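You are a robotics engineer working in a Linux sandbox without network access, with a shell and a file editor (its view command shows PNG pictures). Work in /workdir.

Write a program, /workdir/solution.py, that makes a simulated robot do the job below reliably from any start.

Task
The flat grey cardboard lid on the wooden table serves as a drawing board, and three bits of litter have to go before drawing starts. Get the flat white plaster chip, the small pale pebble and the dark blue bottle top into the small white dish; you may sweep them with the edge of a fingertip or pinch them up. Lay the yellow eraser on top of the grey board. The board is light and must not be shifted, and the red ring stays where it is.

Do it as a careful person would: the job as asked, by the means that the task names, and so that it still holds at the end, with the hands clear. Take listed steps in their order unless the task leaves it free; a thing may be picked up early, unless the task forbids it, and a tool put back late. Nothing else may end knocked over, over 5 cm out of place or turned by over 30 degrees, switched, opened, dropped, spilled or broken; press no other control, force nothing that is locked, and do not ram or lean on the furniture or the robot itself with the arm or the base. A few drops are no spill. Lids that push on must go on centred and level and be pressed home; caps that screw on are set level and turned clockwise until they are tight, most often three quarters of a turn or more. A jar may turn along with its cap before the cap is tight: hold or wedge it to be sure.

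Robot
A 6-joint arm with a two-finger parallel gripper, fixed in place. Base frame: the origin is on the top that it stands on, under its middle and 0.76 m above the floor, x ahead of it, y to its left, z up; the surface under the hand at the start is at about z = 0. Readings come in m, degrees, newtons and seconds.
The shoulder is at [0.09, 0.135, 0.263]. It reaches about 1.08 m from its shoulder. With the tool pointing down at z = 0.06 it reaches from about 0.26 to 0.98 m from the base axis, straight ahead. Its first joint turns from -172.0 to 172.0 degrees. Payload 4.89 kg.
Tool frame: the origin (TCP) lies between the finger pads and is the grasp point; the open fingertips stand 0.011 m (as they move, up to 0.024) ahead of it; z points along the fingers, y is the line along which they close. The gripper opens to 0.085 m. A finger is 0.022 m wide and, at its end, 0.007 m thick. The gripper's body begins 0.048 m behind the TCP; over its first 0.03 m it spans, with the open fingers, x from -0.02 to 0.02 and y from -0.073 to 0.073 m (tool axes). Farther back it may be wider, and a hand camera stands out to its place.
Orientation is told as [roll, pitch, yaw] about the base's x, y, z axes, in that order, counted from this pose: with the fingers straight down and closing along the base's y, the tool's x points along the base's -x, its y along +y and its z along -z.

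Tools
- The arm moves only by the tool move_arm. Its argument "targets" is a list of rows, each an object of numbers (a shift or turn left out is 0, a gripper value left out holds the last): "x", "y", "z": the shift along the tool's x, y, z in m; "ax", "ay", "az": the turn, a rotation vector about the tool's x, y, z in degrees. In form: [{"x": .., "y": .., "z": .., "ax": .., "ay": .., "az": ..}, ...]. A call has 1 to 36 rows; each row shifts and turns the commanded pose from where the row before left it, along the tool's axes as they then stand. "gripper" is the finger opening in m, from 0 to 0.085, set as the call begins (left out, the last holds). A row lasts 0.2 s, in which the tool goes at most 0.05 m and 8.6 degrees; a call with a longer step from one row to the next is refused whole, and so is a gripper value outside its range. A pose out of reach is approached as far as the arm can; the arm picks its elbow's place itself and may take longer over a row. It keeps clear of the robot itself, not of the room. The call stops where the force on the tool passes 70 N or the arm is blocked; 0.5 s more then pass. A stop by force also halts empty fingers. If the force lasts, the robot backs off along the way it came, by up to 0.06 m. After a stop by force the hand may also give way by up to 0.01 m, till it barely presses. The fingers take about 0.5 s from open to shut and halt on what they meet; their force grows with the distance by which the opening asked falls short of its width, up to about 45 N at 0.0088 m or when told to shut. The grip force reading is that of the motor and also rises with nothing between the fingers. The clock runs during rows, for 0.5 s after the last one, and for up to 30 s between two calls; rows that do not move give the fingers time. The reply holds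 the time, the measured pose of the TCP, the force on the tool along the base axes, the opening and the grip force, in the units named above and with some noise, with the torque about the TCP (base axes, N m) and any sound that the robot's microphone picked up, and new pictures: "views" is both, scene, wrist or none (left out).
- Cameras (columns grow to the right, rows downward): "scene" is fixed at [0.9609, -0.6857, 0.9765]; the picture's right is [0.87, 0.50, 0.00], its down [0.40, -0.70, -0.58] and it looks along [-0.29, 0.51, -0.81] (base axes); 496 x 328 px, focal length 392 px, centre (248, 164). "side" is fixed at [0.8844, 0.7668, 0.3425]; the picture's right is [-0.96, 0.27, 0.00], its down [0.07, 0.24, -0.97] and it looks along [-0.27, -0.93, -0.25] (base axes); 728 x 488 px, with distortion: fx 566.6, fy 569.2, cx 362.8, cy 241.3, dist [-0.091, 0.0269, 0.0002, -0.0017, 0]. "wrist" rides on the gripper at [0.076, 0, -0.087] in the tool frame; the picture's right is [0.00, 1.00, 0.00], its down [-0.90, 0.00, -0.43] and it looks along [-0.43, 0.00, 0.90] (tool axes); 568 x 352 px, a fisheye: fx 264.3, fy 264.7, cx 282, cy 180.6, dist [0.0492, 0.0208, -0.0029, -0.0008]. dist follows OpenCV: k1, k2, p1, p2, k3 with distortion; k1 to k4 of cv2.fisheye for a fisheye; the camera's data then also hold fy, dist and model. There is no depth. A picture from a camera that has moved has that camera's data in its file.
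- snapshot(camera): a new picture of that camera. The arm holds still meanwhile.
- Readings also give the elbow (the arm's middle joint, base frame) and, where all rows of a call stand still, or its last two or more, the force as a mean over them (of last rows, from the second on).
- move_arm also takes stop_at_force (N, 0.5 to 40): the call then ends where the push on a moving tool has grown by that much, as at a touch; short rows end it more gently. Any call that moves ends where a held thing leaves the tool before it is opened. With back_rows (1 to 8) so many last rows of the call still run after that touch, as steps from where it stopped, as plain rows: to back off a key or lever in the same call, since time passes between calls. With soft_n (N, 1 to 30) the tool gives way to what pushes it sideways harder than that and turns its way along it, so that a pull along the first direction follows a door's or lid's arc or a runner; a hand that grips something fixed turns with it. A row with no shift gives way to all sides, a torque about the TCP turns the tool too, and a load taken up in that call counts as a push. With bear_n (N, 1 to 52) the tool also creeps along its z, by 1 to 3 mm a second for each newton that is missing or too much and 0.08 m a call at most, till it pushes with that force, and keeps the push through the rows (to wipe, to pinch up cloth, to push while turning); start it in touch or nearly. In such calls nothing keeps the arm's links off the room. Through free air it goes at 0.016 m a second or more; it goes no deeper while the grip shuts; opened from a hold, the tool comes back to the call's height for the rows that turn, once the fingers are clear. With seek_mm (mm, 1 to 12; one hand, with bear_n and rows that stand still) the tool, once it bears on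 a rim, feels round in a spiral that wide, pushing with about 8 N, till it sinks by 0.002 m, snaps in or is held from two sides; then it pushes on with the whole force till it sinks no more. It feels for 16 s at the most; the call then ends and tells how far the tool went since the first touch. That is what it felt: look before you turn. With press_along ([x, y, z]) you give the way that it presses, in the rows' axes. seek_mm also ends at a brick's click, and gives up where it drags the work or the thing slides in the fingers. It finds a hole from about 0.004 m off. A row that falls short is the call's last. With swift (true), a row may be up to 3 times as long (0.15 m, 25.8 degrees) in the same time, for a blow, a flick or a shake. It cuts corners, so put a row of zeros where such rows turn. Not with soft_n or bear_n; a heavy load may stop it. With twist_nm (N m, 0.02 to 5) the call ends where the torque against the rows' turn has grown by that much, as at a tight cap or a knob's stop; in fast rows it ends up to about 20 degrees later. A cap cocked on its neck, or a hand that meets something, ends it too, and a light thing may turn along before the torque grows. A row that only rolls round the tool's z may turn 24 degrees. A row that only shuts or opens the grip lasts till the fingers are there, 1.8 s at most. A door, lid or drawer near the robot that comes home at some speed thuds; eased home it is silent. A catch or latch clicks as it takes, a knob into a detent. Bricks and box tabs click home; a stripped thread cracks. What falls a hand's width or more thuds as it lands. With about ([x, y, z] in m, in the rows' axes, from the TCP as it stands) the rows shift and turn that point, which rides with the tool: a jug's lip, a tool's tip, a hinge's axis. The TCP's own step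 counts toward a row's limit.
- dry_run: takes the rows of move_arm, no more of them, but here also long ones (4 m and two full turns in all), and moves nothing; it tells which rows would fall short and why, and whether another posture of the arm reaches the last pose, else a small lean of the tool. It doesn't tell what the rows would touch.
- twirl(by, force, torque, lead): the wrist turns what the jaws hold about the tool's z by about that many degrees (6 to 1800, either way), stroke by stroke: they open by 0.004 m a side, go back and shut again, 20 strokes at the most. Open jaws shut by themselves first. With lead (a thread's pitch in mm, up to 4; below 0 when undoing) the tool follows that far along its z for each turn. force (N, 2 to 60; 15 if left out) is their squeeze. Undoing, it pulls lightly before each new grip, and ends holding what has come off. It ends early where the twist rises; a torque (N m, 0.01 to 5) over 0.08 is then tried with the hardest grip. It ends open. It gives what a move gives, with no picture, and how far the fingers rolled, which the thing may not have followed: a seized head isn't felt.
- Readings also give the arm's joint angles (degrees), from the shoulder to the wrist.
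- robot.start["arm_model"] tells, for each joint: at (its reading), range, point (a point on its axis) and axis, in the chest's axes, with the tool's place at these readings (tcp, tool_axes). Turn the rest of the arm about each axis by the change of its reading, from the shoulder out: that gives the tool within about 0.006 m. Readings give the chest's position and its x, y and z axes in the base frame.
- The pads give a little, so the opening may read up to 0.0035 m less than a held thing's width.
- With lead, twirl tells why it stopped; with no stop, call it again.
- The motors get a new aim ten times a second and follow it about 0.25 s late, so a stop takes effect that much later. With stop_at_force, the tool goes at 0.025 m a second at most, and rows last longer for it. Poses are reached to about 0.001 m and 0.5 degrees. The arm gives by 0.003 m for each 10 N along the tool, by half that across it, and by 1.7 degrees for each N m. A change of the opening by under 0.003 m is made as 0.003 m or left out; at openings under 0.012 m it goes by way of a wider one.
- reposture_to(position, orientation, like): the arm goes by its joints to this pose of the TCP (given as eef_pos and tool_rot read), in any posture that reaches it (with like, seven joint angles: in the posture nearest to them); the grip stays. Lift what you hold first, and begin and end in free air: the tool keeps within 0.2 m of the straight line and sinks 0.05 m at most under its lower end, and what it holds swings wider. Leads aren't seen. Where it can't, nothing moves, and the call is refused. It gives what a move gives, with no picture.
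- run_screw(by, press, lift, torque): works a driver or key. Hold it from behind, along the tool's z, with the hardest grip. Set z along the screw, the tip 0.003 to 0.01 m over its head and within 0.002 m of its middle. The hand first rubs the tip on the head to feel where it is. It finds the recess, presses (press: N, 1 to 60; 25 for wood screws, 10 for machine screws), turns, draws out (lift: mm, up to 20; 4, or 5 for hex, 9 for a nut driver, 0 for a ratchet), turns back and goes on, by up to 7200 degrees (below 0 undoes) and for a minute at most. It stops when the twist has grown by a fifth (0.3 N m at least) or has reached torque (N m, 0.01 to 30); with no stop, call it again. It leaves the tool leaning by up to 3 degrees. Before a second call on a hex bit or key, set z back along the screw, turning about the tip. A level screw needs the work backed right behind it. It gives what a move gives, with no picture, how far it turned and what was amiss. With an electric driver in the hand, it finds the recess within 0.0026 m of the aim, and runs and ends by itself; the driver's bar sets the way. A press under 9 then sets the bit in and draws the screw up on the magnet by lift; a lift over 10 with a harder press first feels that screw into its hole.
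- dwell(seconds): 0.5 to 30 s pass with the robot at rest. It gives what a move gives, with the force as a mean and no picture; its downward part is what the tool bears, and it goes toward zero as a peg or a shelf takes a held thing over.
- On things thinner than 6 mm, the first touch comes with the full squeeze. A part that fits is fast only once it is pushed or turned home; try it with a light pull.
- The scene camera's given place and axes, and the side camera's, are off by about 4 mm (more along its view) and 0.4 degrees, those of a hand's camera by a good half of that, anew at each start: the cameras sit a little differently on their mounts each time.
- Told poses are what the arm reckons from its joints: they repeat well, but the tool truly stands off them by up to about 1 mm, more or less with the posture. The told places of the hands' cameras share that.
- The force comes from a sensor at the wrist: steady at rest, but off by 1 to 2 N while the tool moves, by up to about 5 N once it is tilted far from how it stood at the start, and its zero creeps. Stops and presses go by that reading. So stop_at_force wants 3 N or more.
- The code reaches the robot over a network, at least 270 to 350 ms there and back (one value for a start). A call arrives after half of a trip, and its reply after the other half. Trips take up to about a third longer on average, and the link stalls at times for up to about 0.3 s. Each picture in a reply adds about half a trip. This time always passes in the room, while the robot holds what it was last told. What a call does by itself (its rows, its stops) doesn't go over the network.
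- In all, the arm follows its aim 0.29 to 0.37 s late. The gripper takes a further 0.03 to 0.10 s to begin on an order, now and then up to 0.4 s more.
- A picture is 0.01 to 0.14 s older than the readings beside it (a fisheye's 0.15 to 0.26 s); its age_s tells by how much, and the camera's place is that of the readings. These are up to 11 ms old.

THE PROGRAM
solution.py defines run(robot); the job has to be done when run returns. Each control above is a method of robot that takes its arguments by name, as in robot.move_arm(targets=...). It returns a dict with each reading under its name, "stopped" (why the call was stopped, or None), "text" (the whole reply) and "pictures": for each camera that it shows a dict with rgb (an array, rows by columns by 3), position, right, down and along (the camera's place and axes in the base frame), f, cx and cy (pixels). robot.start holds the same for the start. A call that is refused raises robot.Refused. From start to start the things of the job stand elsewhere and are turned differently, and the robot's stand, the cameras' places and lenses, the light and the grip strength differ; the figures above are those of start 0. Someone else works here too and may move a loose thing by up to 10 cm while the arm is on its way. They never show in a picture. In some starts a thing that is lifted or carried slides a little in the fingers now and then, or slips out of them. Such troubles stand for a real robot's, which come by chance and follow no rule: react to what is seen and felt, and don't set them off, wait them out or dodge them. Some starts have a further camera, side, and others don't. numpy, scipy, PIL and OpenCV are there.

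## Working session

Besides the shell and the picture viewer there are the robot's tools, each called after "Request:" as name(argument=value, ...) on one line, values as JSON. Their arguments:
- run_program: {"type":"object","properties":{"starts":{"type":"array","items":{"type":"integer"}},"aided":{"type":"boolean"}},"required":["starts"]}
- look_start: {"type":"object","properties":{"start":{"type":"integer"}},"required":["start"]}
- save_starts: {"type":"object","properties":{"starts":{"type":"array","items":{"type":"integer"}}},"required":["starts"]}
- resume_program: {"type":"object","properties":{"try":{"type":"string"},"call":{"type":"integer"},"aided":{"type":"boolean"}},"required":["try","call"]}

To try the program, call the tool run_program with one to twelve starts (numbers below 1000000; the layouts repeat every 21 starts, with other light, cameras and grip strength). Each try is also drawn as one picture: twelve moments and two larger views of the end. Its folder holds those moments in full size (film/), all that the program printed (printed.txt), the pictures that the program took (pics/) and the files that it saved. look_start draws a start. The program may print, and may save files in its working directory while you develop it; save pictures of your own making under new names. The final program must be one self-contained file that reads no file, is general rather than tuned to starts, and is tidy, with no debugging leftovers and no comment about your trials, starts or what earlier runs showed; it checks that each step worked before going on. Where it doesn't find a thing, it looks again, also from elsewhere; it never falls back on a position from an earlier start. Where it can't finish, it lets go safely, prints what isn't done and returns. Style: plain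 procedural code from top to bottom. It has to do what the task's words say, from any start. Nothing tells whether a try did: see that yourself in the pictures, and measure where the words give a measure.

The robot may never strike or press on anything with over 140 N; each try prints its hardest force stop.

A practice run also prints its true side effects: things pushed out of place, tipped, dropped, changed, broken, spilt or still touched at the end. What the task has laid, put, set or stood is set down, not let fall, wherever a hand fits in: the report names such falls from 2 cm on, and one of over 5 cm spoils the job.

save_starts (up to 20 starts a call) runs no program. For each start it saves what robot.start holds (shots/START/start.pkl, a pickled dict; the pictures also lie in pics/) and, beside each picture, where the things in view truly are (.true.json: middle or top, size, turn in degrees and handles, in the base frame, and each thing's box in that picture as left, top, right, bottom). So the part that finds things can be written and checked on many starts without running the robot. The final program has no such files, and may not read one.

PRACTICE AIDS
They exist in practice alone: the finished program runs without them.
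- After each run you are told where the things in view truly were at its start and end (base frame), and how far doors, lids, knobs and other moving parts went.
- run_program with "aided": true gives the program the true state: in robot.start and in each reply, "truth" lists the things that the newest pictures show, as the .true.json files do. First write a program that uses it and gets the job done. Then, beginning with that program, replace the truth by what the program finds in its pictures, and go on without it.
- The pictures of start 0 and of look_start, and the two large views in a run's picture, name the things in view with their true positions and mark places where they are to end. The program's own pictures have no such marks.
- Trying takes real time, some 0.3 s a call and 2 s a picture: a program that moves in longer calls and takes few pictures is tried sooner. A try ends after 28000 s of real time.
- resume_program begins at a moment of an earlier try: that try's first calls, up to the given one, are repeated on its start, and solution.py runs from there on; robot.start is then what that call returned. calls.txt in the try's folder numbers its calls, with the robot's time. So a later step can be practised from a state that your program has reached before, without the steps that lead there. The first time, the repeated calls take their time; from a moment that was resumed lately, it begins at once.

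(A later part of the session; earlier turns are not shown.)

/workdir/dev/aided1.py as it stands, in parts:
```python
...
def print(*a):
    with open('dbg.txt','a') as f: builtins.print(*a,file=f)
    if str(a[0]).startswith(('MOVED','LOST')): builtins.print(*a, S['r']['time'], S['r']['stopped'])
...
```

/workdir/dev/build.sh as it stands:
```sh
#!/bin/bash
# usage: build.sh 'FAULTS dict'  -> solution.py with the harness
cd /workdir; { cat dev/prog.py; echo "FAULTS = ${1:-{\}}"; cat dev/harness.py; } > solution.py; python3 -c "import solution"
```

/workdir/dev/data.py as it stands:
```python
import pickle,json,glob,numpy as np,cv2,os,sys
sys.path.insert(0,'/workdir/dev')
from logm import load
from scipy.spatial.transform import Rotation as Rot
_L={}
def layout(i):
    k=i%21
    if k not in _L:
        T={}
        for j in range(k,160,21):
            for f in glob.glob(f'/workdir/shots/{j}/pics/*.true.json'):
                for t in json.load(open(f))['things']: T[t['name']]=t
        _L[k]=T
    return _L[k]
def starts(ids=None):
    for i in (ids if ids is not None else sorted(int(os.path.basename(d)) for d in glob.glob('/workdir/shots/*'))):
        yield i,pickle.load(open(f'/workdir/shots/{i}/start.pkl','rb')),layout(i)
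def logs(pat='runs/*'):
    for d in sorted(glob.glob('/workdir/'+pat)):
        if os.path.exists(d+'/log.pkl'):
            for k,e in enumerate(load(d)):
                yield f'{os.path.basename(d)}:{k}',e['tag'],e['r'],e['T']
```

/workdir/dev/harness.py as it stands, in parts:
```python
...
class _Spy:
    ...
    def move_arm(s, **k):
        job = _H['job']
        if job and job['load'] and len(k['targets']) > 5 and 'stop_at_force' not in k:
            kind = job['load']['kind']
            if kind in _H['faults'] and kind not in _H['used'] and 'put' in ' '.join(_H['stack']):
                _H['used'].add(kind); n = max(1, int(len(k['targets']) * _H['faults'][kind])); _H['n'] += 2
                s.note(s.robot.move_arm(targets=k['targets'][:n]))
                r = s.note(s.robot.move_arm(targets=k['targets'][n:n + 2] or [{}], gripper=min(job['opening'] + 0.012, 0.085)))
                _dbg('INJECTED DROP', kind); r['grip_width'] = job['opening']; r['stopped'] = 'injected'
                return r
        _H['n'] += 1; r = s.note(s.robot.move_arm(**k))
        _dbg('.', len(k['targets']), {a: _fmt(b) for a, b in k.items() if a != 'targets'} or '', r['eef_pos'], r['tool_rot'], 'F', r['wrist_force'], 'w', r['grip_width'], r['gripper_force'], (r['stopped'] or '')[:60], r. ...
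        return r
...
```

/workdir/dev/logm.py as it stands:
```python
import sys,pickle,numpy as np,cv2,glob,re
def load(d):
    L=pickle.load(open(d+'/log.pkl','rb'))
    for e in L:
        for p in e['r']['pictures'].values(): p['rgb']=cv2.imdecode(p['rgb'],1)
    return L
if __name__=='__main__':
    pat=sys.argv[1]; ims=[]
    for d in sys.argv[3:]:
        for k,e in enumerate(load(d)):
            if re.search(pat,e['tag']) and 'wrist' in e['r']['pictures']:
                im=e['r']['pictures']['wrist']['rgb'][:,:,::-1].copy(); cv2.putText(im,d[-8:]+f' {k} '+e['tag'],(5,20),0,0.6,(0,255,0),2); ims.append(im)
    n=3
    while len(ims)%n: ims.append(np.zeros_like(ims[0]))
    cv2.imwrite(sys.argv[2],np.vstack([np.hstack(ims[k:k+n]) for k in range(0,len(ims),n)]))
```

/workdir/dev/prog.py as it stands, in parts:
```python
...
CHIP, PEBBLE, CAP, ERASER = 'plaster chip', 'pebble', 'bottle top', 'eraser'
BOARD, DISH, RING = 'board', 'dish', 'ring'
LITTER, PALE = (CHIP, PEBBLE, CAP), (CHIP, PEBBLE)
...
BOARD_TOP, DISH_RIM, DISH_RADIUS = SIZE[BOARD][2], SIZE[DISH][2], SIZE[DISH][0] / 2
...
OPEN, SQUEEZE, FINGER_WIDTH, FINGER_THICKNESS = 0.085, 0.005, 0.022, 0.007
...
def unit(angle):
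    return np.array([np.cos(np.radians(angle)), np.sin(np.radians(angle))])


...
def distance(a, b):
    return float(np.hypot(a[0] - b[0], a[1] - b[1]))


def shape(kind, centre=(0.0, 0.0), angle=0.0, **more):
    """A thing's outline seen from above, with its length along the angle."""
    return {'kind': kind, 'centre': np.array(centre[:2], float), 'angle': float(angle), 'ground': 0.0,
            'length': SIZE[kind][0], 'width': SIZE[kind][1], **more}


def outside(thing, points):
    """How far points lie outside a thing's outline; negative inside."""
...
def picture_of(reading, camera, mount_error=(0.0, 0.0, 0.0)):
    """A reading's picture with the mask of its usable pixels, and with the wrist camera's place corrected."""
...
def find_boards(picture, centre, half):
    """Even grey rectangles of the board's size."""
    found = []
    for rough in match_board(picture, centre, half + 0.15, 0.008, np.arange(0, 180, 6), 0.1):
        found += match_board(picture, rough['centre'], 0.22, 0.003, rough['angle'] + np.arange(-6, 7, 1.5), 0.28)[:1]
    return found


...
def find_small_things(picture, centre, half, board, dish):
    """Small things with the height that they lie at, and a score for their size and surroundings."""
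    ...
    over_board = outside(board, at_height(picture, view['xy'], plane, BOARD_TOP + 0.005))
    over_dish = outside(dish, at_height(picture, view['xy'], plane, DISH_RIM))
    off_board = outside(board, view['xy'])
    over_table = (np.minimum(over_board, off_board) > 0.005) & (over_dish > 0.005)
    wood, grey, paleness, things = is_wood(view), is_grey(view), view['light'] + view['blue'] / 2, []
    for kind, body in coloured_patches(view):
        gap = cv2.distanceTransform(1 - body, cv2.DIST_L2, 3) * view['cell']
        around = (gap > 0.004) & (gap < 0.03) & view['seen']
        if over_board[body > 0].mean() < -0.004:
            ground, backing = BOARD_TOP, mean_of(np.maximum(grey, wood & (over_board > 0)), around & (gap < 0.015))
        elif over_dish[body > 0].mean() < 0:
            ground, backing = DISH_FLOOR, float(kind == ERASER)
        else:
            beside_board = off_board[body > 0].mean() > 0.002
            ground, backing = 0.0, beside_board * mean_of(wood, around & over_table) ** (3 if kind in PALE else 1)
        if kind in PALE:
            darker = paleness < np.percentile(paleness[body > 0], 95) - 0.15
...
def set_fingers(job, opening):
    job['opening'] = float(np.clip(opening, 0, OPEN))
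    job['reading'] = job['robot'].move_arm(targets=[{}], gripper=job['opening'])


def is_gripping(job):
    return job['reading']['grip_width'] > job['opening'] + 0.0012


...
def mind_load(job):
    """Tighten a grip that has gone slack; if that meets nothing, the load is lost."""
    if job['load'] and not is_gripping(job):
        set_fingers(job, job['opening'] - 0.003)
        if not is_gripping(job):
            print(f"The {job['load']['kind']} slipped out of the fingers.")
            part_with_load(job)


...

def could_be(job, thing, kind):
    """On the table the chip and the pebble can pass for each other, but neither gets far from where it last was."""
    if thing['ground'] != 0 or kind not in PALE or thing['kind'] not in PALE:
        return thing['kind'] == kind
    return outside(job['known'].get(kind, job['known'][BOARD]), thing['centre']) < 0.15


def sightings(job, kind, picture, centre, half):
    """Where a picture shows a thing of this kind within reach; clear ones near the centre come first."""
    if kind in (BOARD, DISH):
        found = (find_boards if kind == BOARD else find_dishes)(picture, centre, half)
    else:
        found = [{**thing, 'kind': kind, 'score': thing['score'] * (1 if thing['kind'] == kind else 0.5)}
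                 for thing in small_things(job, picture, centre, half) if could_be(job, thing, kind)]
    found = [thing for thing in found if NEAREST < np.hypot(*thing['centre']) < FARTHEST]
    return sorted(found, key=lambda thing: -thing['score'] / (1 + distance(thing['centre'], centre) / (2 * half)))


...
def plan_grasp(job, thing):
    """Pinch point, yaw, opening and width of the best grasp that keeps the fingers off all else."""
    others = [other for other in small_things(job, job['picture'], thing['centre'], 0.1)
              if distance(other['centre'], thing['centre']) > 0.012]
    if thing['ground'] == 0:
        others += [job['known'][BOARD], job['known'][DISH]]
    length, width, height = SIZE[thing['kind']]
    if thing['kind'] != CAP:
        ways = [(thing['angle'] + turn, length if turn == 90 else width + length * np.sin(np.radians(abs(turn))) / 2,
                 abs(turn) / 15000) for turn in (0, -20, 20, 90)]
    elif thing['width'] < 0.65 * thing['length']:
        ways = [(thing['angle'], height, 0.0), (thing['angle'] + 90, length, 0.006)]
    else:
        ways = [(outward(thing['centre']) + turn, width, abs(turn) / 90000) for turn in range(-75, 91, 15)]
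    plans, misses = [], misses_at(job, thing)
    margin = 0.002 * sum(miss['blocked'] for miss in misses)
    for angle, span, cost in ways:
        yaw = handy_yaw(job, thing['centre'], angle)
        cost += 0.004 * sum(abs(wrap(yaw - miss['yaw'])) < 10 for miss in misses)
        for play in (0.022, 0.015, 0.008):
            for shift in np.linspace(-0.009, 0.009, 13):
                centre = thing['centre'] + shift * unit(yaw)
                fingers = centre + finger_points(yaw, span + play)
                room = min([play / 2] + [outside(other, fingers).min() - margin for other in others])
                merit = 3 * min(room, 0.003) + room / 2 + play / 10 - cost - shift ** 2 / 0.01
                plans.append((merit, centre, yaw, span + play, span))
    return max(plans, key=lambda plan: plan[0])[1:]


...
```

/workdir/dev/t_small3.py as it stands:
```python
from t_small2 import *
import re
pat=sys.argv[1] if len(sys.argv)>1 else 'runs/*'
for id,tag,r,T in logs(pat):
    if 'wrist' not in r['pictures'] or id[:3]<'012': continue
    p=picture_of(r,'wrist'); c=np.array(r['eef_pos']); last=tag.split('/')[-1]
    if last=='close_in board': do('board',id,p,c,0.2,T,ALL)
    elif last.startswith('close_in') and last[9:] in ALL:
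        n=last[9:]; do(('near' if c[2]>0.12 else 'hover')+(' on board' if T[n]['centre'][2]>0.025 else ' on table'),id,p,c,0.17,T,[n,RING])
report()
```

View /workdir/dev/m1.png

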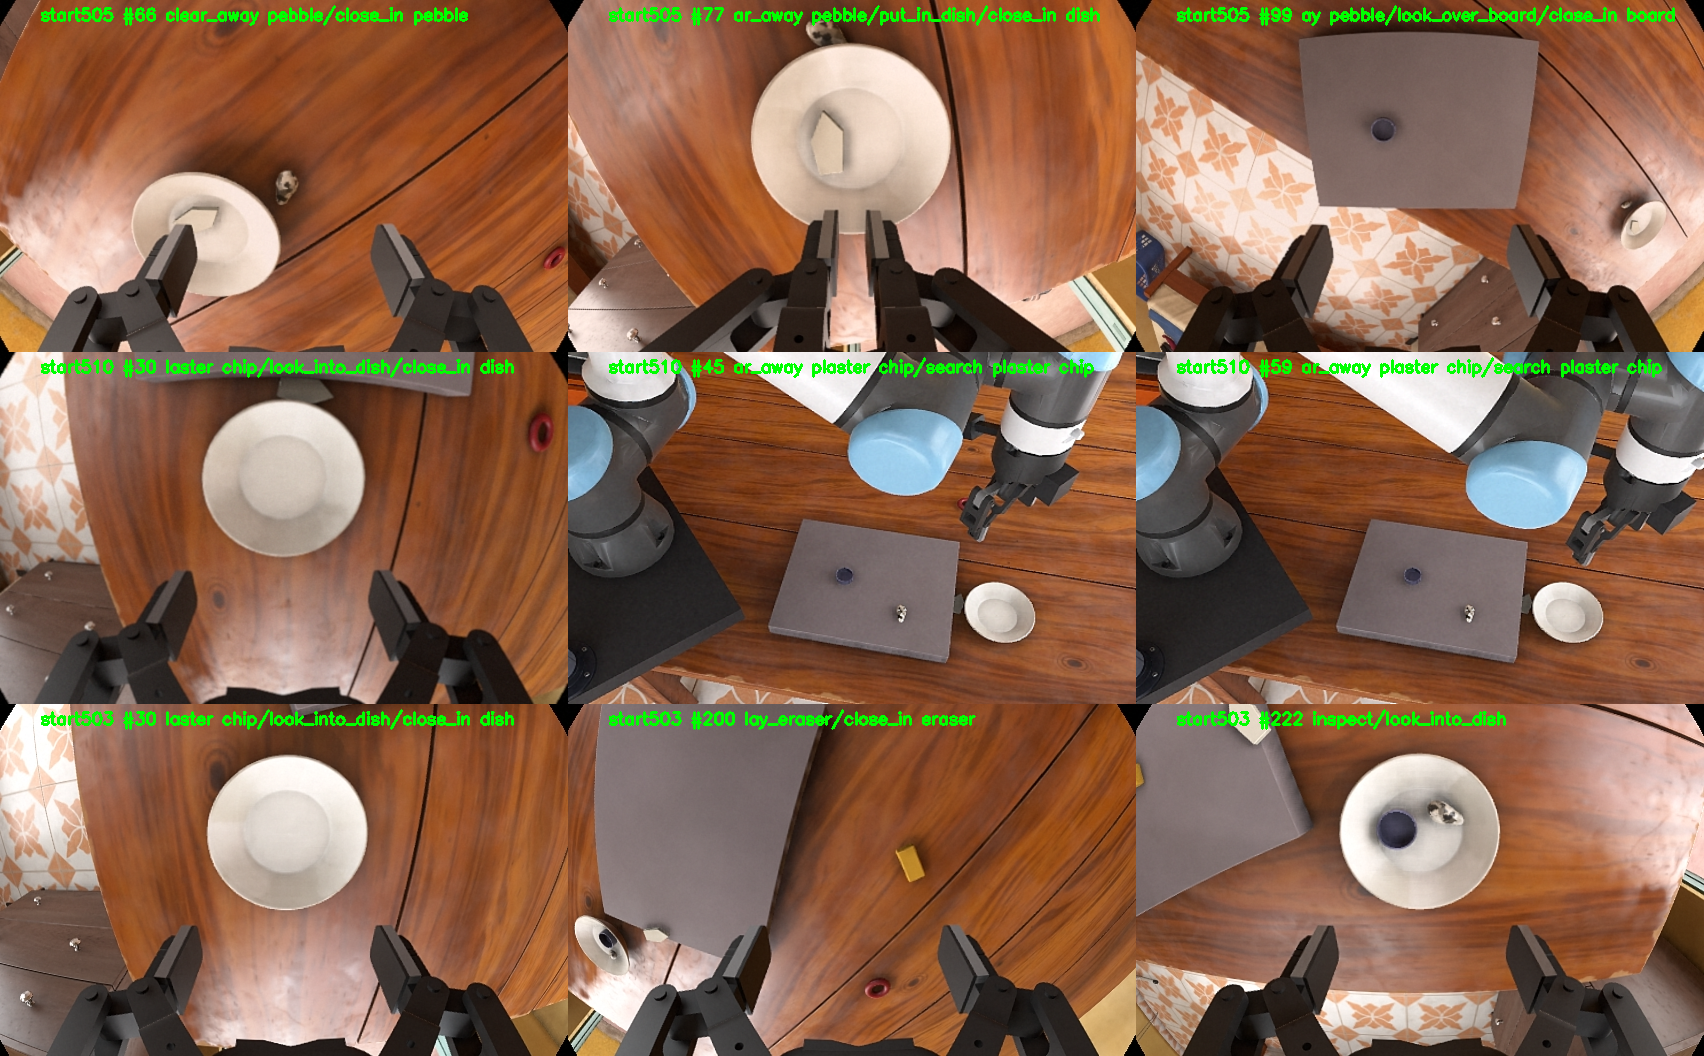

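```bash
cd /workdir && sed -n '/126.3 #66    pick_up/,/166.5 #85/p' runs/020_start505/dbg.txt | cut -c1-230; grep -h ' \. ' runs/01[58]*/dbg.txt | awk '{for(i=1;i<=NF;i++) if($i=="w") print $(i+1), $(i+2)}' | awk '$2>3' | sort | awk '{w=int($1*1000); n[w]++; if(!(w in lo)||$2<lo[w]) lo[w]=$2; if($2>hi[w]) hi[w]=$2} END{for(w in n) print w,n[w],lo[w],hi[w]}' | sort -n
```

```text
 126.3 #66    pick_up  <pebble [ 0.841 -0.25 ] a52 g0.0 21x13 s0.479 err [-1.7 -2.6] 14deg>
 126.3 #66      plan_grasp -> [[ 0.8342 -0.2441] -37.9208 0.045 0.03]
 130.4 #67      . 13 {'gripper': '0.045'} [0.8345, -0.244, 0.0785] [0.2, -0.3, -37.9] F [0.6, 0.7, -0.4] w 0.0452 0.0  
 133.0 #68        . 8 {'stop_at_force': '3'} [0.8337, -0.2441, 0.0428] [-0.1, 0.2, -37.8] F [-0.4, 0.5, 0.3] w 0.0452 0.0  
 138.7 #69        . 30 {'stop_at_force': '3'} [0.834, -0.244, 0.0218] [-0.1, 0.1, -37.8] F [-0.1, 0.3, 1.1] w 0.0452 0.0 stopped in row 24: the force on the tool changed by as much  
 138.7 #69      feel_down -> True
 138.7 #69      fingertip_height -> -0.0002
 138.7 #69      fingertip_height -> -0.0002
 138.7 #69      fingertip_height -> -0.002
 139.8 #70      . 1  [0.8339, -0.244, 0.0245] [0.2, -0.2, -37.8] F [-0.1, 0.8, -1.2] w 0.0452 0.0  
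 141.2 #71      . 1 {'gripper': '0.025'} [0.8345, -0.2442, 0.0264] [0.3, -0.4, -37.8] F [0.2, 0.9, 2.9] w 0.0255 0.3  
 141.2 #71      fingertip_height -> 0.0022
 141.2 #71      fingertip_height -> 0.0021
 142.6 #72      . 1 {'gripper': '0.02'} [0.8347, -0.2447, 0.0296] [0.3, -0.3, -38.3] F [-0.6, 1.6, 9.0] w 0.02 3.7  
 142.6 #72      fingertip_height -> 0.0051
 142.6 #72      fingertip_height -> 0.0051
 143.9 #73      . 1 {'gripper': '0.015'} [0.8346, -0.2446, 0.0299] [0.5, -0.3, -38.2] F [-3.0, 2.5, 10.2] w 0.0192 19.7  
 143.9 #74      TRUTH pebble [0.845, -0.248, 0.006] -> [0.85, -0.251, 0.004] tilt 17
 145.3 #74      . 6  [0.8346, -0.2439, 0.0495] [-0.5, 0.1, -38.2] F [-0.1, 0.7, 0.2] w 0.0132 0.2 stopped in row 4: the held thing left the tool; the commande 
 146.5 #75      . 1 {'gripper': '0.012'} [0.8344, -0.2439, 0.0493] [-0.5, 0.2, -38.2] F [-0.1, 0.9, -0.2] w 0.0132 0.1  
 146.5 #75    pick_up -> True
 146.5 #75    put_in_dish 
 146.5 #75      close_in  <dish [ 0.91  -0.258] a0 g0.0 110x110 s0.893 err [ 1.1 -0.2] 25deg>
 148.5 #76        . 5  [0.9385, -0.2661, 0.0711] [-0.2, -1.2, -16.8] F [0.7, 0.1, -0.7] w 0.0132 0.0  
 148.5 #77        sightings -> [<dish [ 0.911 -0.259] a0 g0.0 110x110 s0.906 err [ 2.1 -1.2] 25deg>]
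 148.5 #77      close_in -> <dish [ 0.911 -0.259] a0 g0.0 110x110 s0.906 err [ 2.1 -1.2] 25deg>
 148.5 #77        dish_contents -> [<plaster chip [ 0.907 -0.271] a165 g0.0 39x19 s0.064 err [ 2.1 -0.2] 1deg>]
 148.5 #77      spot_in_dish -> [[ 0.9249 -0.2512] 46.0604]
 148.5 #77      set_down  [ 0.9249 -0.2512] 46.0604 0.008
 152.1 #78        . 9  [0.9249, -0.2519, 0.0715] [-0.2, -0.3, 46.1] F [0.7, 0.6, -0.4] w 0.0132 0.1  
 154.0 #79          . 5 {'stop_at_force': '3'} [0.9248, -0.2513, 0.0509] [-0.1, 0.4, 46.0] F [0.4, 0.5, 0.0] w 0.0132 0.1  
 159.3 #80          . 30 {'stop_at_force': '3'} [0.925, -0.2511, 0.0322] [-0.1, -0.3, 46.0] F [-0.4, 0.6, 0.4] w 0.0132 0.1 stopped in row 22: the force on the tool changed by as much  
 159.3 #80        feel_down -> True
 159.3 #80        release 
 160.4 #81          . 1  [0.9253, -0.251, 0.0339] [0.3, 0.0, 46.0] F [-0.4, 1.4, -0.3] w 0.0132 0.1  
 161.6 #82          . 1 {'gripper': '0.0182'} [0.9253, -0.2509, 0.034] [0.3, 0.0, 46.0] F [-0.4, 1.5, -0.5] w 0.0185 0.0  
 163.8 #83          . 6  [0.925, -0.251, 0.0794] [-0.5, 0.1, 46.0] F [-0.4, 0.9, -0.7] w 0.0185 0.1  
 163.8 #83    look_into_dish  [pebble]
 163.8 #83      close_in  <dish [ 0.911 -0.259] a0 g0.0 110x110 s0.906 err [ 2.1 -1.2] 25deg>
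 166.5 #84        . 9 {'gripper': '0.085'} [0.9392, -0.2672, 0.1041] [-0.3, -2.0, -17.1] F [-0.8, 0.4, -0.3] w 0.0853 0.1  
 166.5 #85        sightings -> [<dish [ 0.91  -0.258] a0 g0.0 110x110 s0.885 err [ 1.1 -0.2] 25deg>]
14 22 14.5 20.5
15 146 15.2 24.4
16 66 17.8 25.0
17 78 7.5 15.9
18 74 16.8 27.5
19 94 16.3 29.9
26 41 16.1 21.2
27 87 16.6 27.6
28 40 16.7 27.1
```

```bash
cd /workdir/dev && python3 - <<'E'
s=open('prog.py').read()
def rep(a,b):
    global s
    assert s.count(a)==1,(s.count(a),a)
    s=s.replace(a,b)
rep("if over_board[body > 0].mean() < -0.004:","if over_board[body > 0].min() < -0.007:")
rep("""    return job['reading']['grip_width'] > job['opening'] + 0.0012
""","""    \"\"\"Whether the fingers press on something that keeps them from closing as far as they were told.\"\"\"
    return job['reading']['grip_width'] > job['opening'] + 0.0012 and job['reading']['gripper_force'] > 3
""")
rep("""        set_fingers(job, job['opening'] - 0.003)
        if not is_gripping(job):""","""        set_fingers(job, job['reading']['grip_width'] - SQUEEZE)
        if not is_gripping(job):""")
open('prog.py','w').write(s)
h=open('harness.py').read()
h=h.replace("r['grip_width'] = job['opening']; r['stopped']","r['grip_width'] = job['opening']; r['gripper_force'] = 0; r['stopped']")
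open('harness.py','w').write(h)
E
python3 t_small2.py | grep -E "FP|board|laid"; python3 t_small3.py 'runs/0[12][03459]*' | grep -E "FP|board'"; python3 - <<'E'
import sys; sys.path.insert(0,'/workdir/dev')
from data import *
from prog import *
for d,k in (('020_start503',CHIP),('020_start509',ERASER),('020_start505',PEBBLE)):
  for e in load('/workdir/runs/'+d):
    if 'wrist' in e['r']['pictures'] and e['n']>20 and k in e['tag'].split('/')[-1]:
        T=e['T']; p=picture_of(e['r'],'wrist',e['mount']); b=T['shoe box lid']
        th=find_small_things(p,np.array(T[k]['centre']),0.17,shape(BOARD,b['centre'],b['yaw']),shape(DISH,T['trinket dish']['centre']))
        print(d,e['n'],e['tag'][-30:],T[k]['centre'],[(t['kind'],t['ground'],round(t['score'],2),t['centre'].round(3)) for t in th if distance(t['centre'],T[k]['centre'])<0.03])
E
```

```text
('board', 'bottle top') 16 miss 0 [] err [2.3 5.1 6.2] ang [53. 80. 83.] L [27. 32. 36.] W [25. 30. 32.] sc [0.7  0.73 0.98]
('board', 'eraser') 2 miss 0 [] err [1.5 1.8 1.8] ang [2. 2. 2.] L [38. 41. 44.] W [23. 25. 26.] sc [0.95 0.95 0.95]
('board', 'pebble') 16 miss 0 [] err [2.2 4.  5. ] ang [12. 17. 24.] L [24. 26. 29.] W [11. 15. 16.] sc [0.6  0.64 0.81]
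('board', 'plaster chip') 16 miss 0 [] err [2.9 4.9 7.2] ang [2. 3. 3.] L [35. 37. 39.] W [18. 19. 21.] sc [0.58 0.81 0.97]
('board', 'ring') 1 miss 0 [] err [2.4 2.4 2.4] ang [60. 60. 60.] L [37. 37. 37.] W [34. 34. 34.] sc [0.97 0.97 0.97]
('laid', 'eraser') 16 miss 0 [] err [1.6 4.1 5.3] ang [0. 1. 1.] L [32. 34. 36.] W [16. 17. 18.] sc [0.57 0.65 0.92]
FP ('scene', 'pebble') 151 103 [(1.0, 0, [0.17, 0.36]), (1.0, 2, [0.79, -0.13])]
FP ('scene', 'bottle top') 7 5 [(0.84, 1, [0.47, -0.42]), (0.82, 1, [0.56, -0.39])]
FP ('wrist', 'plaster chip') 6 4 [(0.9, 18, [0.06, -0.26]), (0.73, 3, [0.24, -0.42])]
FP ('scene', 'plaster chip') 52 31 [(0.99, 28, [0.05, -0.26]), (0.98, 142, [0.07, -0.72])]
FP ('wrist', 'pebble') 46 23 [(1.0, 20, [0.3, -0.93]), (1.0, 40, [0.25, -0.91])]
FP ('scene', 'ring') 6 2 [(0.72, 91, [-0.09, -0.82]), (0.57, 87, [-0.09, -0.83])]
FP ('scene', 'eraser') 1 1 [(0.99, 135, [0.74, -0.17])]
FP ('board', 'pebble') 4 3 [(0.72, '010_start3:1', [0.45, -0.67]), (0.72, '011_start7:1', [0.23, -0.4])]
FP ('look', 'pebble') 5 3 [(0.67, '011_start10:15', [1.03, 0.06]), (0.55, '010_start5:15', [0.94, -0.03])]
('board', 'bottle top') 97 miss 0 [] err [2.3 4.5 6.2] ang [36. 72. 87.] L [28. 32. 36.] W [26. 30. 34.] sc [0.77 0.87 0.98]
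('board', 'eraser') 128 miss 2 ['013_start27:57', '020_start501:30'] err [ 2.7  5.  15.9] ang [ 1.  5. 69.] L [32. 33. 41.] W [ 9. 17. 28.] sc [0.29 0.74 0.91]
('board', 'pebble') 74 miss 30 ['013_start24:18', '013_start24:21', '013_start24:24', '013_start24:29'] err [2.3 4.7 5.4] ang [ 9. 16. 19.] L [24. 27. 30.] W [11. 15. 16.] sc [0.62 0.72 0.88]
('board', 'plaster chip') 59 miss 17 ['013_start27:14', '014_start24:14', '020_start503:13', '020_start503:46'] err [3.5 6.5 7.1] ang [2. 3. 6.] L [35. 37. 39.] W [14. 19. 21.] sc [0.78 0.87 0.97]
('hover on board', 'bottle top') 58 miss 0 [] err [2.7 4.7 6.1] ang [43. 78. 84.] L [29. 34. 40.] W [28. 30. 38.] sc [0.54 0.79 0.89]
('hover on board', 'eraser') 2 miss 2 ['013_start27:59', '020_start504:32'] err [1.9 2.2 2.2] ang [0. 0. 0.] L [34. 35. 37.] W [18. 18. 19.] sc [0.9  0.9  0.91]
('hover on board', 'pebble') 55 miss 0 [] err [2.2 4.1 4.8] ang [10. 16. 18.] L [23. 27. 32.] W [12. 15. 15.] sc [0.65 0.71 0.88]
('hover on board', 'plaster chip') 56 miss 0 [] err [2.9 4.9 5.9] ang [2. 3. 3.] L [36. 38. 40.] W [18. 19. 20.] sc [0.72 0.87 0.98]
('near on board', 'bottle top') 58 miss 0 [] err [2.6 4.7 5.6] ang [40. 76. 89.] L [28. 33. 38.] W [28. 30. 34.] sc [0.77 0.81 0.96]
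('near on board', 'eraser') 8 miss 3 ['013_start27:58', '020_start501:31', '020_start504:31'] err [2.8 3.2 3.3] ang [1. 1. 1.] L [35. 37. 38.] W [17. 19. 20.] sc [0.92 0.92 0.93]
('near on board', 'pebble') 52 miss 0 [] err [2.  4.5 6. ] ang [10. 18. 21.] L [24. 27. 32.] W [12. 15. 17.] sc [0.62 0.75 0.92]
('near on board', 'plaster chip') 55 miss 6 ['020_start503:9', '020_start503:14', '020_start503:18', '020_start503:49'] err [2.7 5.  6.2] ang [2. 3. 3.] L [36. 38. 39.] W [18. 19. 21.] sc [0.79 0.86 0.98]
FP ('hover on board', 'pebble') 10 7 [(0.88, '019_start402:15', [0.42, -0.68]), (0.79, '013_start22:14', [0.41, -0.49])]
FP ('near on table', 'plaster chip') 9 2 [(0.57, '019_start403:47', [0.7, -0.76]), (0.55, '020_start510:9', [0.34, -0.51])]
FP ('near on table', 'pebble') 34 24 [(1.0, '013_start28:25', [0.49, -0.37]), (0.96, '013_start28:9', [0.49, -0.37])]
FP ('hover on table', 'pebble') 21 7 [(0.94, '013_start24:53', [0.65, -0.63]), (0.84, '013_start24:10', [0.56, -0.74])]
FP ('hover on table', 'plaster chip') 3 2 [(0.71, '013_start23:45', [0.68, -0.25]), (0.71, '014_start28:32', [0.49, -0.32])]
FP ('board', 'pebble') 43 24 [(0.89, '019_start402:40', [0.46, -0.66]), (0.88, '014_start24:14', [0.58, -0.61])]
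FP ('near on board', 'pebble') 16 14 [(0.98, '013_start28:32', [0.48, -0.37]), (0.95, '019_start400:28', [0.61, -0.47])]
FP ('board', 'eraser') 3 3 [(1.0, '013_start27:57', [0.47, -0.16]), (0.99, '020_start504:30', [0.8, -0.19])]
FP ('near on board', 'eraser') 3 3 [(1.0, '013_start27:58', [0.48, -0.16]), (1.0, '020_start501:31', [0.44, -0.16])]
FP ('hover on board', 'eraser') 3 3 [(1.0, '013_start27:59', [0.47, -0.16]), (1.0, '020_start501:32', [0.44, -0.17])]
FP ('near on board', 'plaster chip') 3 1 [(0.9, '019_start404:9', [0.96, -0.01]), (0.42, '015_start211:14', [0.52, -0.46])]
FP ('board', 'plaster chip') 6 5 [(0.8, '019_start404:8', [1.03, -0.07]), (0.59, '020_start509:51', [1.03, -0.07])]
020_start503 28 ter chip/close_in plaster chip [0.578, -0.383, 0.031] [('pebble', 0.028, np.float64(0.56), array([ 0.578, -0.384]))]
020_start503 38 ter chip/close_in plaster chip [0.578, -0.383, 0.031] [('pebble', 0.028, np.float64(0.56), array([ 0.578, -0.384]))]
020_start503 40 aster chip/search plaster chip [0.578, -0.383, 0.031] [('plaster chip', 0.028, np.float64(0.97), array([ 0.577, -0.387]))]
020_start503 42 aster chip/search plaster chip [0.578, -0.383, 0.031] [('pebble', 0.028, np.float64(0.75), array([ 0.578, -0.386]))]
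020_start503 44 aster chip/search plaster chip [0.578, -0.383, 0.031] [('plaster chip', 0.028, np.float64(0.98), array([ 0.577, -0.387]))]
020_start503 46 ter chip/close_in plaster chip [0.578, -0.383, 0.031] [('pebble', 0.028, np.float64(0.51), array([ 0.579, -0.383]))]
020_start503 49 aster chip/search plaster chip [0.578, -0.383, 0.031] [('plaster chip', 0.028, np.float64(0.91), array([ 0.576, -0.385]))]
020_start503 51 aster chip/search plaster chip [0.578, -0.383, 0.031] [('pebble', 0.028, np.float64(0.76), array([ 0.576, -0.384]))]
020_start503 53 aster chip/search plaster chip [0.578, -0.383, 0.031] [('plaster chip', 0.028, np.float64(0.92), array([ 0.576, -0.386]))]
020_start503 56 aster chip/search plaster chip [0.578, -0.383, 0.031] [('pebble', 0.028, np.float64(0.64), array([ 0.578, -0.387]))]
020_start503 58 aster chip/search plaster chip [0.578, -0.383, 0.031] [('plaster chip', 0.028, np.float64(0.99), array([ 0.577, -0.39 ]))]
020_start503 60 aster chip/search plaster chip [0.578, -0.383, 0.031] [('plaster chip', 0.028, np.float64(0.48), array([ 0.577, -0.393]))]
020_start503 63 aster chip/search plaster chip [0.578, -0.383, 0.031] []
020_start503 65 aster chip/search plaster chip [0.578, -0.383, 0.031] []
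020_start503 67 aster chip/search plaster chip [0.578, -0.383, 0.031] [('plaster chip', 0.028, np.float64(0.74), array([ 0.573, -0.384]))]
020_start503 136 ter chip/close_in plaster chip [0.578, -0.383, 0.031] [('pebble', 0.028, np.float64(0.58), array([ 0.578, -0.384]))]
020_start503 146 ter chip/close_in plaster chip [0.578, -0.383, 0.031] [('pebble', 0.028, np.float64(0.59), array([ 0.578, -0.384]))]
020_start503 148 aster chip/search plaster chip [0.578, -0.383, 0.031] [('pebble', 0.028, np.float64(0.72), array([ 0.578, -0.385]))]
020_start503 150 aster chip/search plaster chip [0.578, -0.383, 0.031] [('plaster chip', 0.028, np.float64(1.0), array([ 0.577, -0.388]))]
020_start503 152 aster chip/search plaster chip [0.578, -0.383, 0.031] [('plaster chip', 0.028, np.float64(0.99), array([ 0.577, -0.387]))]
020_start503 155 aster chip/search plaster chip [0.578, -0.383, 0.031] [('plaster chip', 0.028, np.float64(0.88), array([ 0.576, -0.385]))]
020_start503 157 aster chip/search plaster chip [0.578, -0.383, 0.031] [('pebble', 0.028, np.float64(0.78), array([ 0.576, -0.384]))]
020_start503 159 aster chip/search plaster chip [0.578, -0.383, 0.031] [('pebble', 0.028, np.float64(0.82), array([ 0.576, -0.384]))]
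020_start503 161 ter chip/close_in plaster chip [0.578, -0.383, 0.031] [('pebble', 0.028, np.float64(0.58), array([ 0.578, -0.383]))]
020_start503 164 aster chip/search plaster chip [0.578, -0.383, 0.031] [('plaster chip', 0.028, np.float64(0.99), array([ 0.577, -0.389]))]
020_start503 166 aster chip/search plaster chip [0.578, -0.383, 0.031] [('pebble', 0.028, np.float64(0.82), array([ 0.578, -0.389]))]
020_start503 168 aster chip/search plaster chip [0.578, -0.383, 0.031] [('pebble', 0.028, np.float64(0.97), array([ 0.576, -0.395]))]
020_start503 171 aster chip/search plaster chip [0.578, -0.383, 0.031] []
020_start503 173 aster chip/search plaster chip [0.578, -0.383, 0.031] []
020_start503 175 aster chip/search plaster chip [0.578, -0.383, 0.031] [('plaster chip', 0.028, np.float64(0.74), array([ 0.573, -0.384]))]
020_start509 122 lay_eraser/close_in eraser [0.513, -0.312, 0.005] [('eraser', 0.0, np.float64(1.0), array([ 0.513, -0.312]))]
020_start509 124 lay_eraser/close_in eraser [0.513, -0.312, 0.005] [('eraser', 0.0, np.float64(0.99), array([ 0.512, -0.312]))]
020_start509 138 lay_eraser/close_in eraser [0.707, -0.202, 0.033] [('eraser', 0.028, np.float64(0.93), array([ 0.705, -0.203]))]
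020_start509 140 lay_eraser/search eraser [0.707, -0.202, 0.033] [('eraser', 0.028, np.float64(0.94), array([ 0.704, -0.203]))]
020_start509 142 lay_eraser/search eraser [0.707, -0.202, 0.033] [('eraser', 0.028, np.float64(0.88), array([ 0.705, -0.202]))]
020_start509 144 lay_eraser/search eraser [0.707, -0.202, 0.033] [('eraser', 0.028, np.float64(0.96), array([ 0.704, -0.203]))]
020_start509 147 lay_eraser/search eraser [0.707, -0.202, 0.033] [('eraser', 0.028, np.float64(0.95), array([ 0.704, -0.203]))]
020_start509 149 /search eraser/close_in eraser [0.707, -0.202, 0.033] [('eraser', 0.028, np.float64(0.93), array([ 0.705, -0.203]))]
020_start509 151 lay_eraser/search eraser [0.707, -0.202, 0.033] [('eraser', 0.028, np.float64(0.89), array([ 0.705, -0.202]))]
020_start509 153 lay_eraser/search eraser [0.707, -0.202, 0.033] [('eraser', 0.028, np.float64(0.94), array([ 0.704, -0.203]))]
020_start509 156 /search eraser/close_in eraser [0.707, -0.202, 0.033] [('eraser', 0.028, np.float64(0.94), array([ 0.705, -0.202]))]
020_start509 158 lay_eraser/search eraser [0.707, -0.202, 0.033] [('eraser', 0.028, np.float64(0.73), array([ 0.706, -0.203]))]
020_start509 160 lay_eraser/search eraser [0.707, -0.202, 0.033] []
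020_start509 162 lay_eraser/search eraser [0.707, -0.202, 0.033] []
020_start509 165 lay_eraser/search eraser [0.707, -0.202, 0.033] []
020_start509 167 lay_eraser/search eraser [0.707, -0.202, 0.033] [('eraser', 0.028, np.float64(0.83), array([ 0.706, -0.203]))]
020_start509 169 lay_eraser/search eraser [0.707, -0.202, 0.033] []
020_start509 178 lay_eraser/close_in eraser [0.707, -0.202, 0.033] [('eraser', 0.028, np.float64(0.95), array([ 0.705, -0.203]))]
020_start509 180 lay_eraser/search eraser [0.707, -0.202, 0.033] [('eraser', 0.028, np.float64(0.93), array([ 0.704, -0.203]))]
020_start509 182 lay_eraser/search eraser [0.707, -0.202, 0.033] [('eraser', 0.028, np.float64(0.92), array([ 0.705, -0.202]))]
020_start509 184 lay_eraser/search eraser [0.707, -0.202, 0.033] [('eraser', 0.028, np.float64(0.95), array([ 0.704, -0.202]))]
020_start509 187 lay_eraser/search eraser [0.707, -0.202, 0.033] [('eraser', 0.028, np.float64(0.95), array([ 0.704, -0.203]))]
020_start509 189 /search eraser/close_in eraser [0.707, -0.202, 0.033] [('eraser', 0.028, np.float64(0.95), array([ 0.704, -0.203]))]
020_start509 191 lay_eraser/search eraser [0.707, -0.202, 0.033] [('eraser', 0.028, np.float64(0.88), array([ 0.704, -0.202]))]
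020_start509 193 lay_eraser/search eraser [0.707, -0.202, 0.033] [('eraser', 0.028, np.float64(0.93), array([ 0.703, -0.203]))]
020_start509 196 /search eraser/close_in eraser [0.707, -0.202, 0.033] [('eraser', 0.028, np.float64(0.93), array([ 0.705, -0.202]))]
020_start509 198 lay_eraser/search eraser [0.707, -0.202, 0.033] [('eraser', 0.028, np.float64(0.76), array([ 0.706, -0.204]))]
020_start509 200 lay_eraser/search eraser [0.707, -0.202, 0.033] []
020_start509 202 lay_eraser/search eraser [0.707, -0.202, 0.033] []
020_start509 205 lay_eraser/search eraser [0.707, -0.202, 0.033] []
020_start509 207 lay_eraser/search eraser [0.707, -0.202, 0.033] [('eraser', 0.028, np.float64(0.8), array([ 0.706, -0.203]))]
020_start509 209 lay_eraser/search eraser [0.707, -0.202, 0.033] [('eraser', 0.028, np.float64(0.23), array([ 0.714, -0.197]))]
020_start505 48 ar_away pebble/close_in pebble [0.553, -0.36, 0.032] [('pebble', 0.028, np.float64(0.69), array([ 0.554, -0.361]))]
020_start505 50 ar_away pebble/close_in pebble [0.553, -0.36, 0.032] [('pebble', 0.028, np.float64(0.68), array([ 0.554, -0.361]))]
020_start505 64 ar_away pebble/close_in pebble [0.843, -0.247, 0.004] [('pebble', 0.0, np.float64(0.34), array([ 0.841, -0.251]))]
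020_start505 66 ar_away pebble/close_in pebble [0.843, -0.247, 0.004] [('pebble', 0.0, np.float64(0.46), array([ 0.841, -0.25 ]))]
020_start505 91 ar_away pebble/close_in pebble [0.85, -0.252, 0.004] []
020_start505 101 ar_away pebble/close_in pebble [0.85, -0.252, 0.004] []
020_start505 103 lear_away pebble/search pebble [0.85, -0.252, 0.004] []
020_start505 105 lear_away pebble/search pebble [0.85, -0.252, 0.004] []
020_start505 107 lear_away pebble/search pebble [0.85, -0.252, 0.004] []
020_start505 110 lear_away pebble/search pebble [0.85, -0.252, 0.004] []
020_start505 112 lear_away pebble/search pebble [0.85, -0.252, 0.004] []
020_start505 114 lear_away pebble/search pebble [0.85, -0.252, 0.004] []
020_start505 117 lear_away pebble/search pebble [0.85, -0.252, 0.004] []
020_start505 119 lear_away pebble/search pebble [0.85, -0.252, 0.004] []
020_start505 121 lear_away pebble/search pebble [0.85, -0.252, 0.004] []
020_start505 124 lear_away pebble/search pebble [0.85, -0.252, 0.004] []
020_start505 126 lear_away pebble/search pebble [0.85, -0.252, 0.004] []
020_start505 128 lear_away pebble/search pebble [0.85, -0.252, 0.004] []
020_start505 194 ar_away pebble/close_in pebble [0.85, -0.252, 0.004] []
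020_start505 204 ar_away pebble/close_in pebble [0.85, -0.252, 0.004] []
020_start505 206 lear_away pebble/search pebble [0.85, -0.252, 0.004] []
020_start505 208 lear_away pebble/search pebble [0.85, -0.252, 0.004] []
020_start505 210 lear_away pebble/search pebble [0.85, -0.252, 0.004] []
020_start505 213 lear_away pebble/search pebble [0.85, -0.252, 0.004] []
020_start505 215 lear_away pebble/search pebble [0.85, -0.252, 0.004] []
020_start505 217 lear_away pebble/search pebble [0.85, -0.252, 0.004] [('pebble', 0.0, np.float64(0.27), array([ 0.849, -0.257]))]
020_start505 220 lear_away pebble/search pebble [0.85, -0.252, 0.004] []
020_start505 222 lear_away pebble/search pebble [0.85, -0.252, 0.004] []
020_start505 224 lear_away pebble/search pebble [0.85, -0.252, 0.004] []
020_start505 227 lear_away pebble/search pebble [0.85, -0.252, 0.004] []
020_start505 229 lear_away pebble/search pebble [0.85, -0.252, 0.004] []
020_start505 231 lear_away pebble/search pebble [0.85, -0.252, 0.004] []
```

```bash
cd /workdir/dev && python3 - <<'E'
s=open('prog.py').read()
i=s.index("def could_be("); j=s.index("def sightings(")
s=s[:i]+'''def could_be(job, thing, kind):
    """The chip and the pebble can pass for each other; neither gets far onto the table from where it last was."""
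    if kind not in PALE or thing['kind'] not in PALE:
        return thing['kind'] == kind
    known = job['known']
    if thing['kind'] != kind and thing['kind'] in known and outside(known[thing['kind']], thing['centre']) < 0.01:
        return False
    return thing['ground'] == BOARD_TOP or outside(known.get(kind, known[BOARD]), thing['centre']) < 0.15


'''+s[j:]
open('prog.py','w').write(s)
E
cat > t_fp.py <<'E'
from data import *
from prog import *
import glob
out=[];N=0
for d in sorted(glob.glob('/workdir/runs/01[2-59]*')+glob.glob('/workdir/runs/02*')):
  try: L=load(d)
  except Exception: continue
  for e in L:
    T=e['T']
    if 'wrist' in e['r']['pictures'] and e['tag'].endswith('close_in board') and T:
        N+=1; p=picture_of(e['r'],'wrist',e['mount']); b=find_boards(p,np.array(T['shoe box lid']['centre'][:2]),0.17)
        if not b: print('no board',d,e['n']); continue
        b=b[0]
        for t in find_small_things(p,b['centre'],0.2,b,shape(DISH,T['trinket dish']['centre'])):
            if t['ground']==BOARD_TOP and t['kind'] in PALE and all(distance(t['centre'],T[k]['centre'])>0.025 for k in PALE):
                out.append((d[-12:],e['n'],t['kind'],round(t['score'],2),round(float(outside(b,t['centre'])),3)))
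print(N,len(out)); print(*out,sep='\n')
E
python3 t_fp.py
```

```text
318 1
('019_start404', 70, 'pebble', np.float64(0.34), -0.003)
```

```bash
cd /workdir/dev && python3 - <<'E'
s=open('prog.py').read()
def rep(a,b):
    global s
    assert s.count(a)==1,(s.count(a),a)
    s=s.replace(a,b)
rep("""        ways = [(thing['angle'] + turn, length if turn == 90 else width + length * np.sin(np.radians(abs(turn))) / 2,
                 abs(turn) / 15000) for turn in (0, -20, 20, 90)]
""","""        ways = [(thing['angle'] + turn, np.hypot(*(unit(turn) * (width, length))), abs(turn) ** 1.5 / 70000)
                for turn in (0, -20, 20, -40, 40, 90)]
""")
open('prog.py','w').write(s)
E
sed -n '/^def plan_grasp/,/^def release/p' prog.py; ./build.sh "{CHIP:0.45,PEBBLE:0.7,CAP:0.55,ERASER:0.62}"
```

```text
def plan_grasp(job, thing):
    """Pinch point, yaw, opening and width of the best grasp that keeps the fingers off all else."""
    others = [other for other in small_things(job, job['picture'], thing['centre'], 0.1)
              if distance(other['centre'], thing['centre']) > 0.012]
    if thing['ground'] == 0:
        others += [job['known'][BOARD], job['known'][DISH]]
    length, width, height = SIZE[thing['kind']]
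    if thing['kind'] != CAP:
        ways = [(thing['angle'] + turn, np.hypot(*(unit(turn) * (width, length))), abs(turn) ** 1.5 / 70000)
                for turn in (0, -20, 20, -40, 40, 90)]
    elif thing['width'] < 0.65 * thing['length']:
        ways = [(thing['angle'], height, 0.0), (thing['angle'] + 90, length, 0.006)]
    else:
        ways = [(outward(thing['centre']) + turn, width, abs(turn) / 90000) for turn in range(-75, 91, 15)]
    plans, misses = [], misses_at(job, thing)
    margin = 0.002 * sum(miss['blocked'] for miss in misses)
    for angle, span, cost in ways:
        yaw = handy_yaw(job, thing['centre'], angle)
        cost += 0.004 * sum(abs(wrap(yaw - miss['yaw'])) < 10 for miss in misses)
        for play in (0.022, 0.015, 0.008):
            for shift in np.linspace(-0.009, 0.009, 13):
                centre = thing['centre'] + shift * unit(yaw)
                fingers = centre + finger_points(yaw, span + play)
                room = min([play / 2] + [outside(other, fingers).min() - margin for other in others])
                merit = 3 * min(room, 0.003) + room / 2 + play / 10 - cost - shift ** 2 / 0.01
                plans.append((merit, centre, yaw, span + play, span))
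    return max(plans, key=lambda plan: plan[0])[1:]


def pinch(job, centre, yaw, width, height):
    """Close in small steps, with the fingertips held at a height, till something is gently gripped."""
    for opening in [*np.arange(width - SQUEEZE, 0.003, -SQUEEZE), 0.0]:
        rise = height - min(fingertip_height(job, gap) for gap in (job['reading']['grip_width'], opening + SQUEEZE))
        if rise > 0.0004:
            move(job, centre, hand_place(job)[0][2] + rise, yaw, SLOW_STEP)
        set_fingers(job, opening)
        if is_gripping(job):
            if job['reading']['grip_width'] < opening + SQUEEZE / 2:
                set_fingers(job, opening - 0.003)
            return is_gripping(job)
    return False


def pick_up(job, thing):
    """Feel for the surface on both sides of a thing, pinch it and lift it; True if it is then held."""
    kind, ground = thing['kind'], thing['ground']
    centre, yaw, opening, width = plan_grasp(job, thing)
    move(job, centre, hand_place(job)[0][2], yaw, SLOW_STEP, gripper=float(opening))
    touched = feel_down(job, centre, yaw, ground)
    surface = fingertip_height(job, opening)
    blocked = surface > ground + max(SIZE[kind][2] / 2, 0.003)
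    if touched and not blocked and pinch(job, centre, yaw, width, surface + GRIP_HEIGHT[kind]):
        job['load'] = thing
    move_upright(job, CARRY_HEIGHT)
    if not job['load']:
        job['misses'].append({'centre': thing['centre'], 'yaw': yaw, 'blocked': blocked})
    return bool(job['load'])


def release(job):
```

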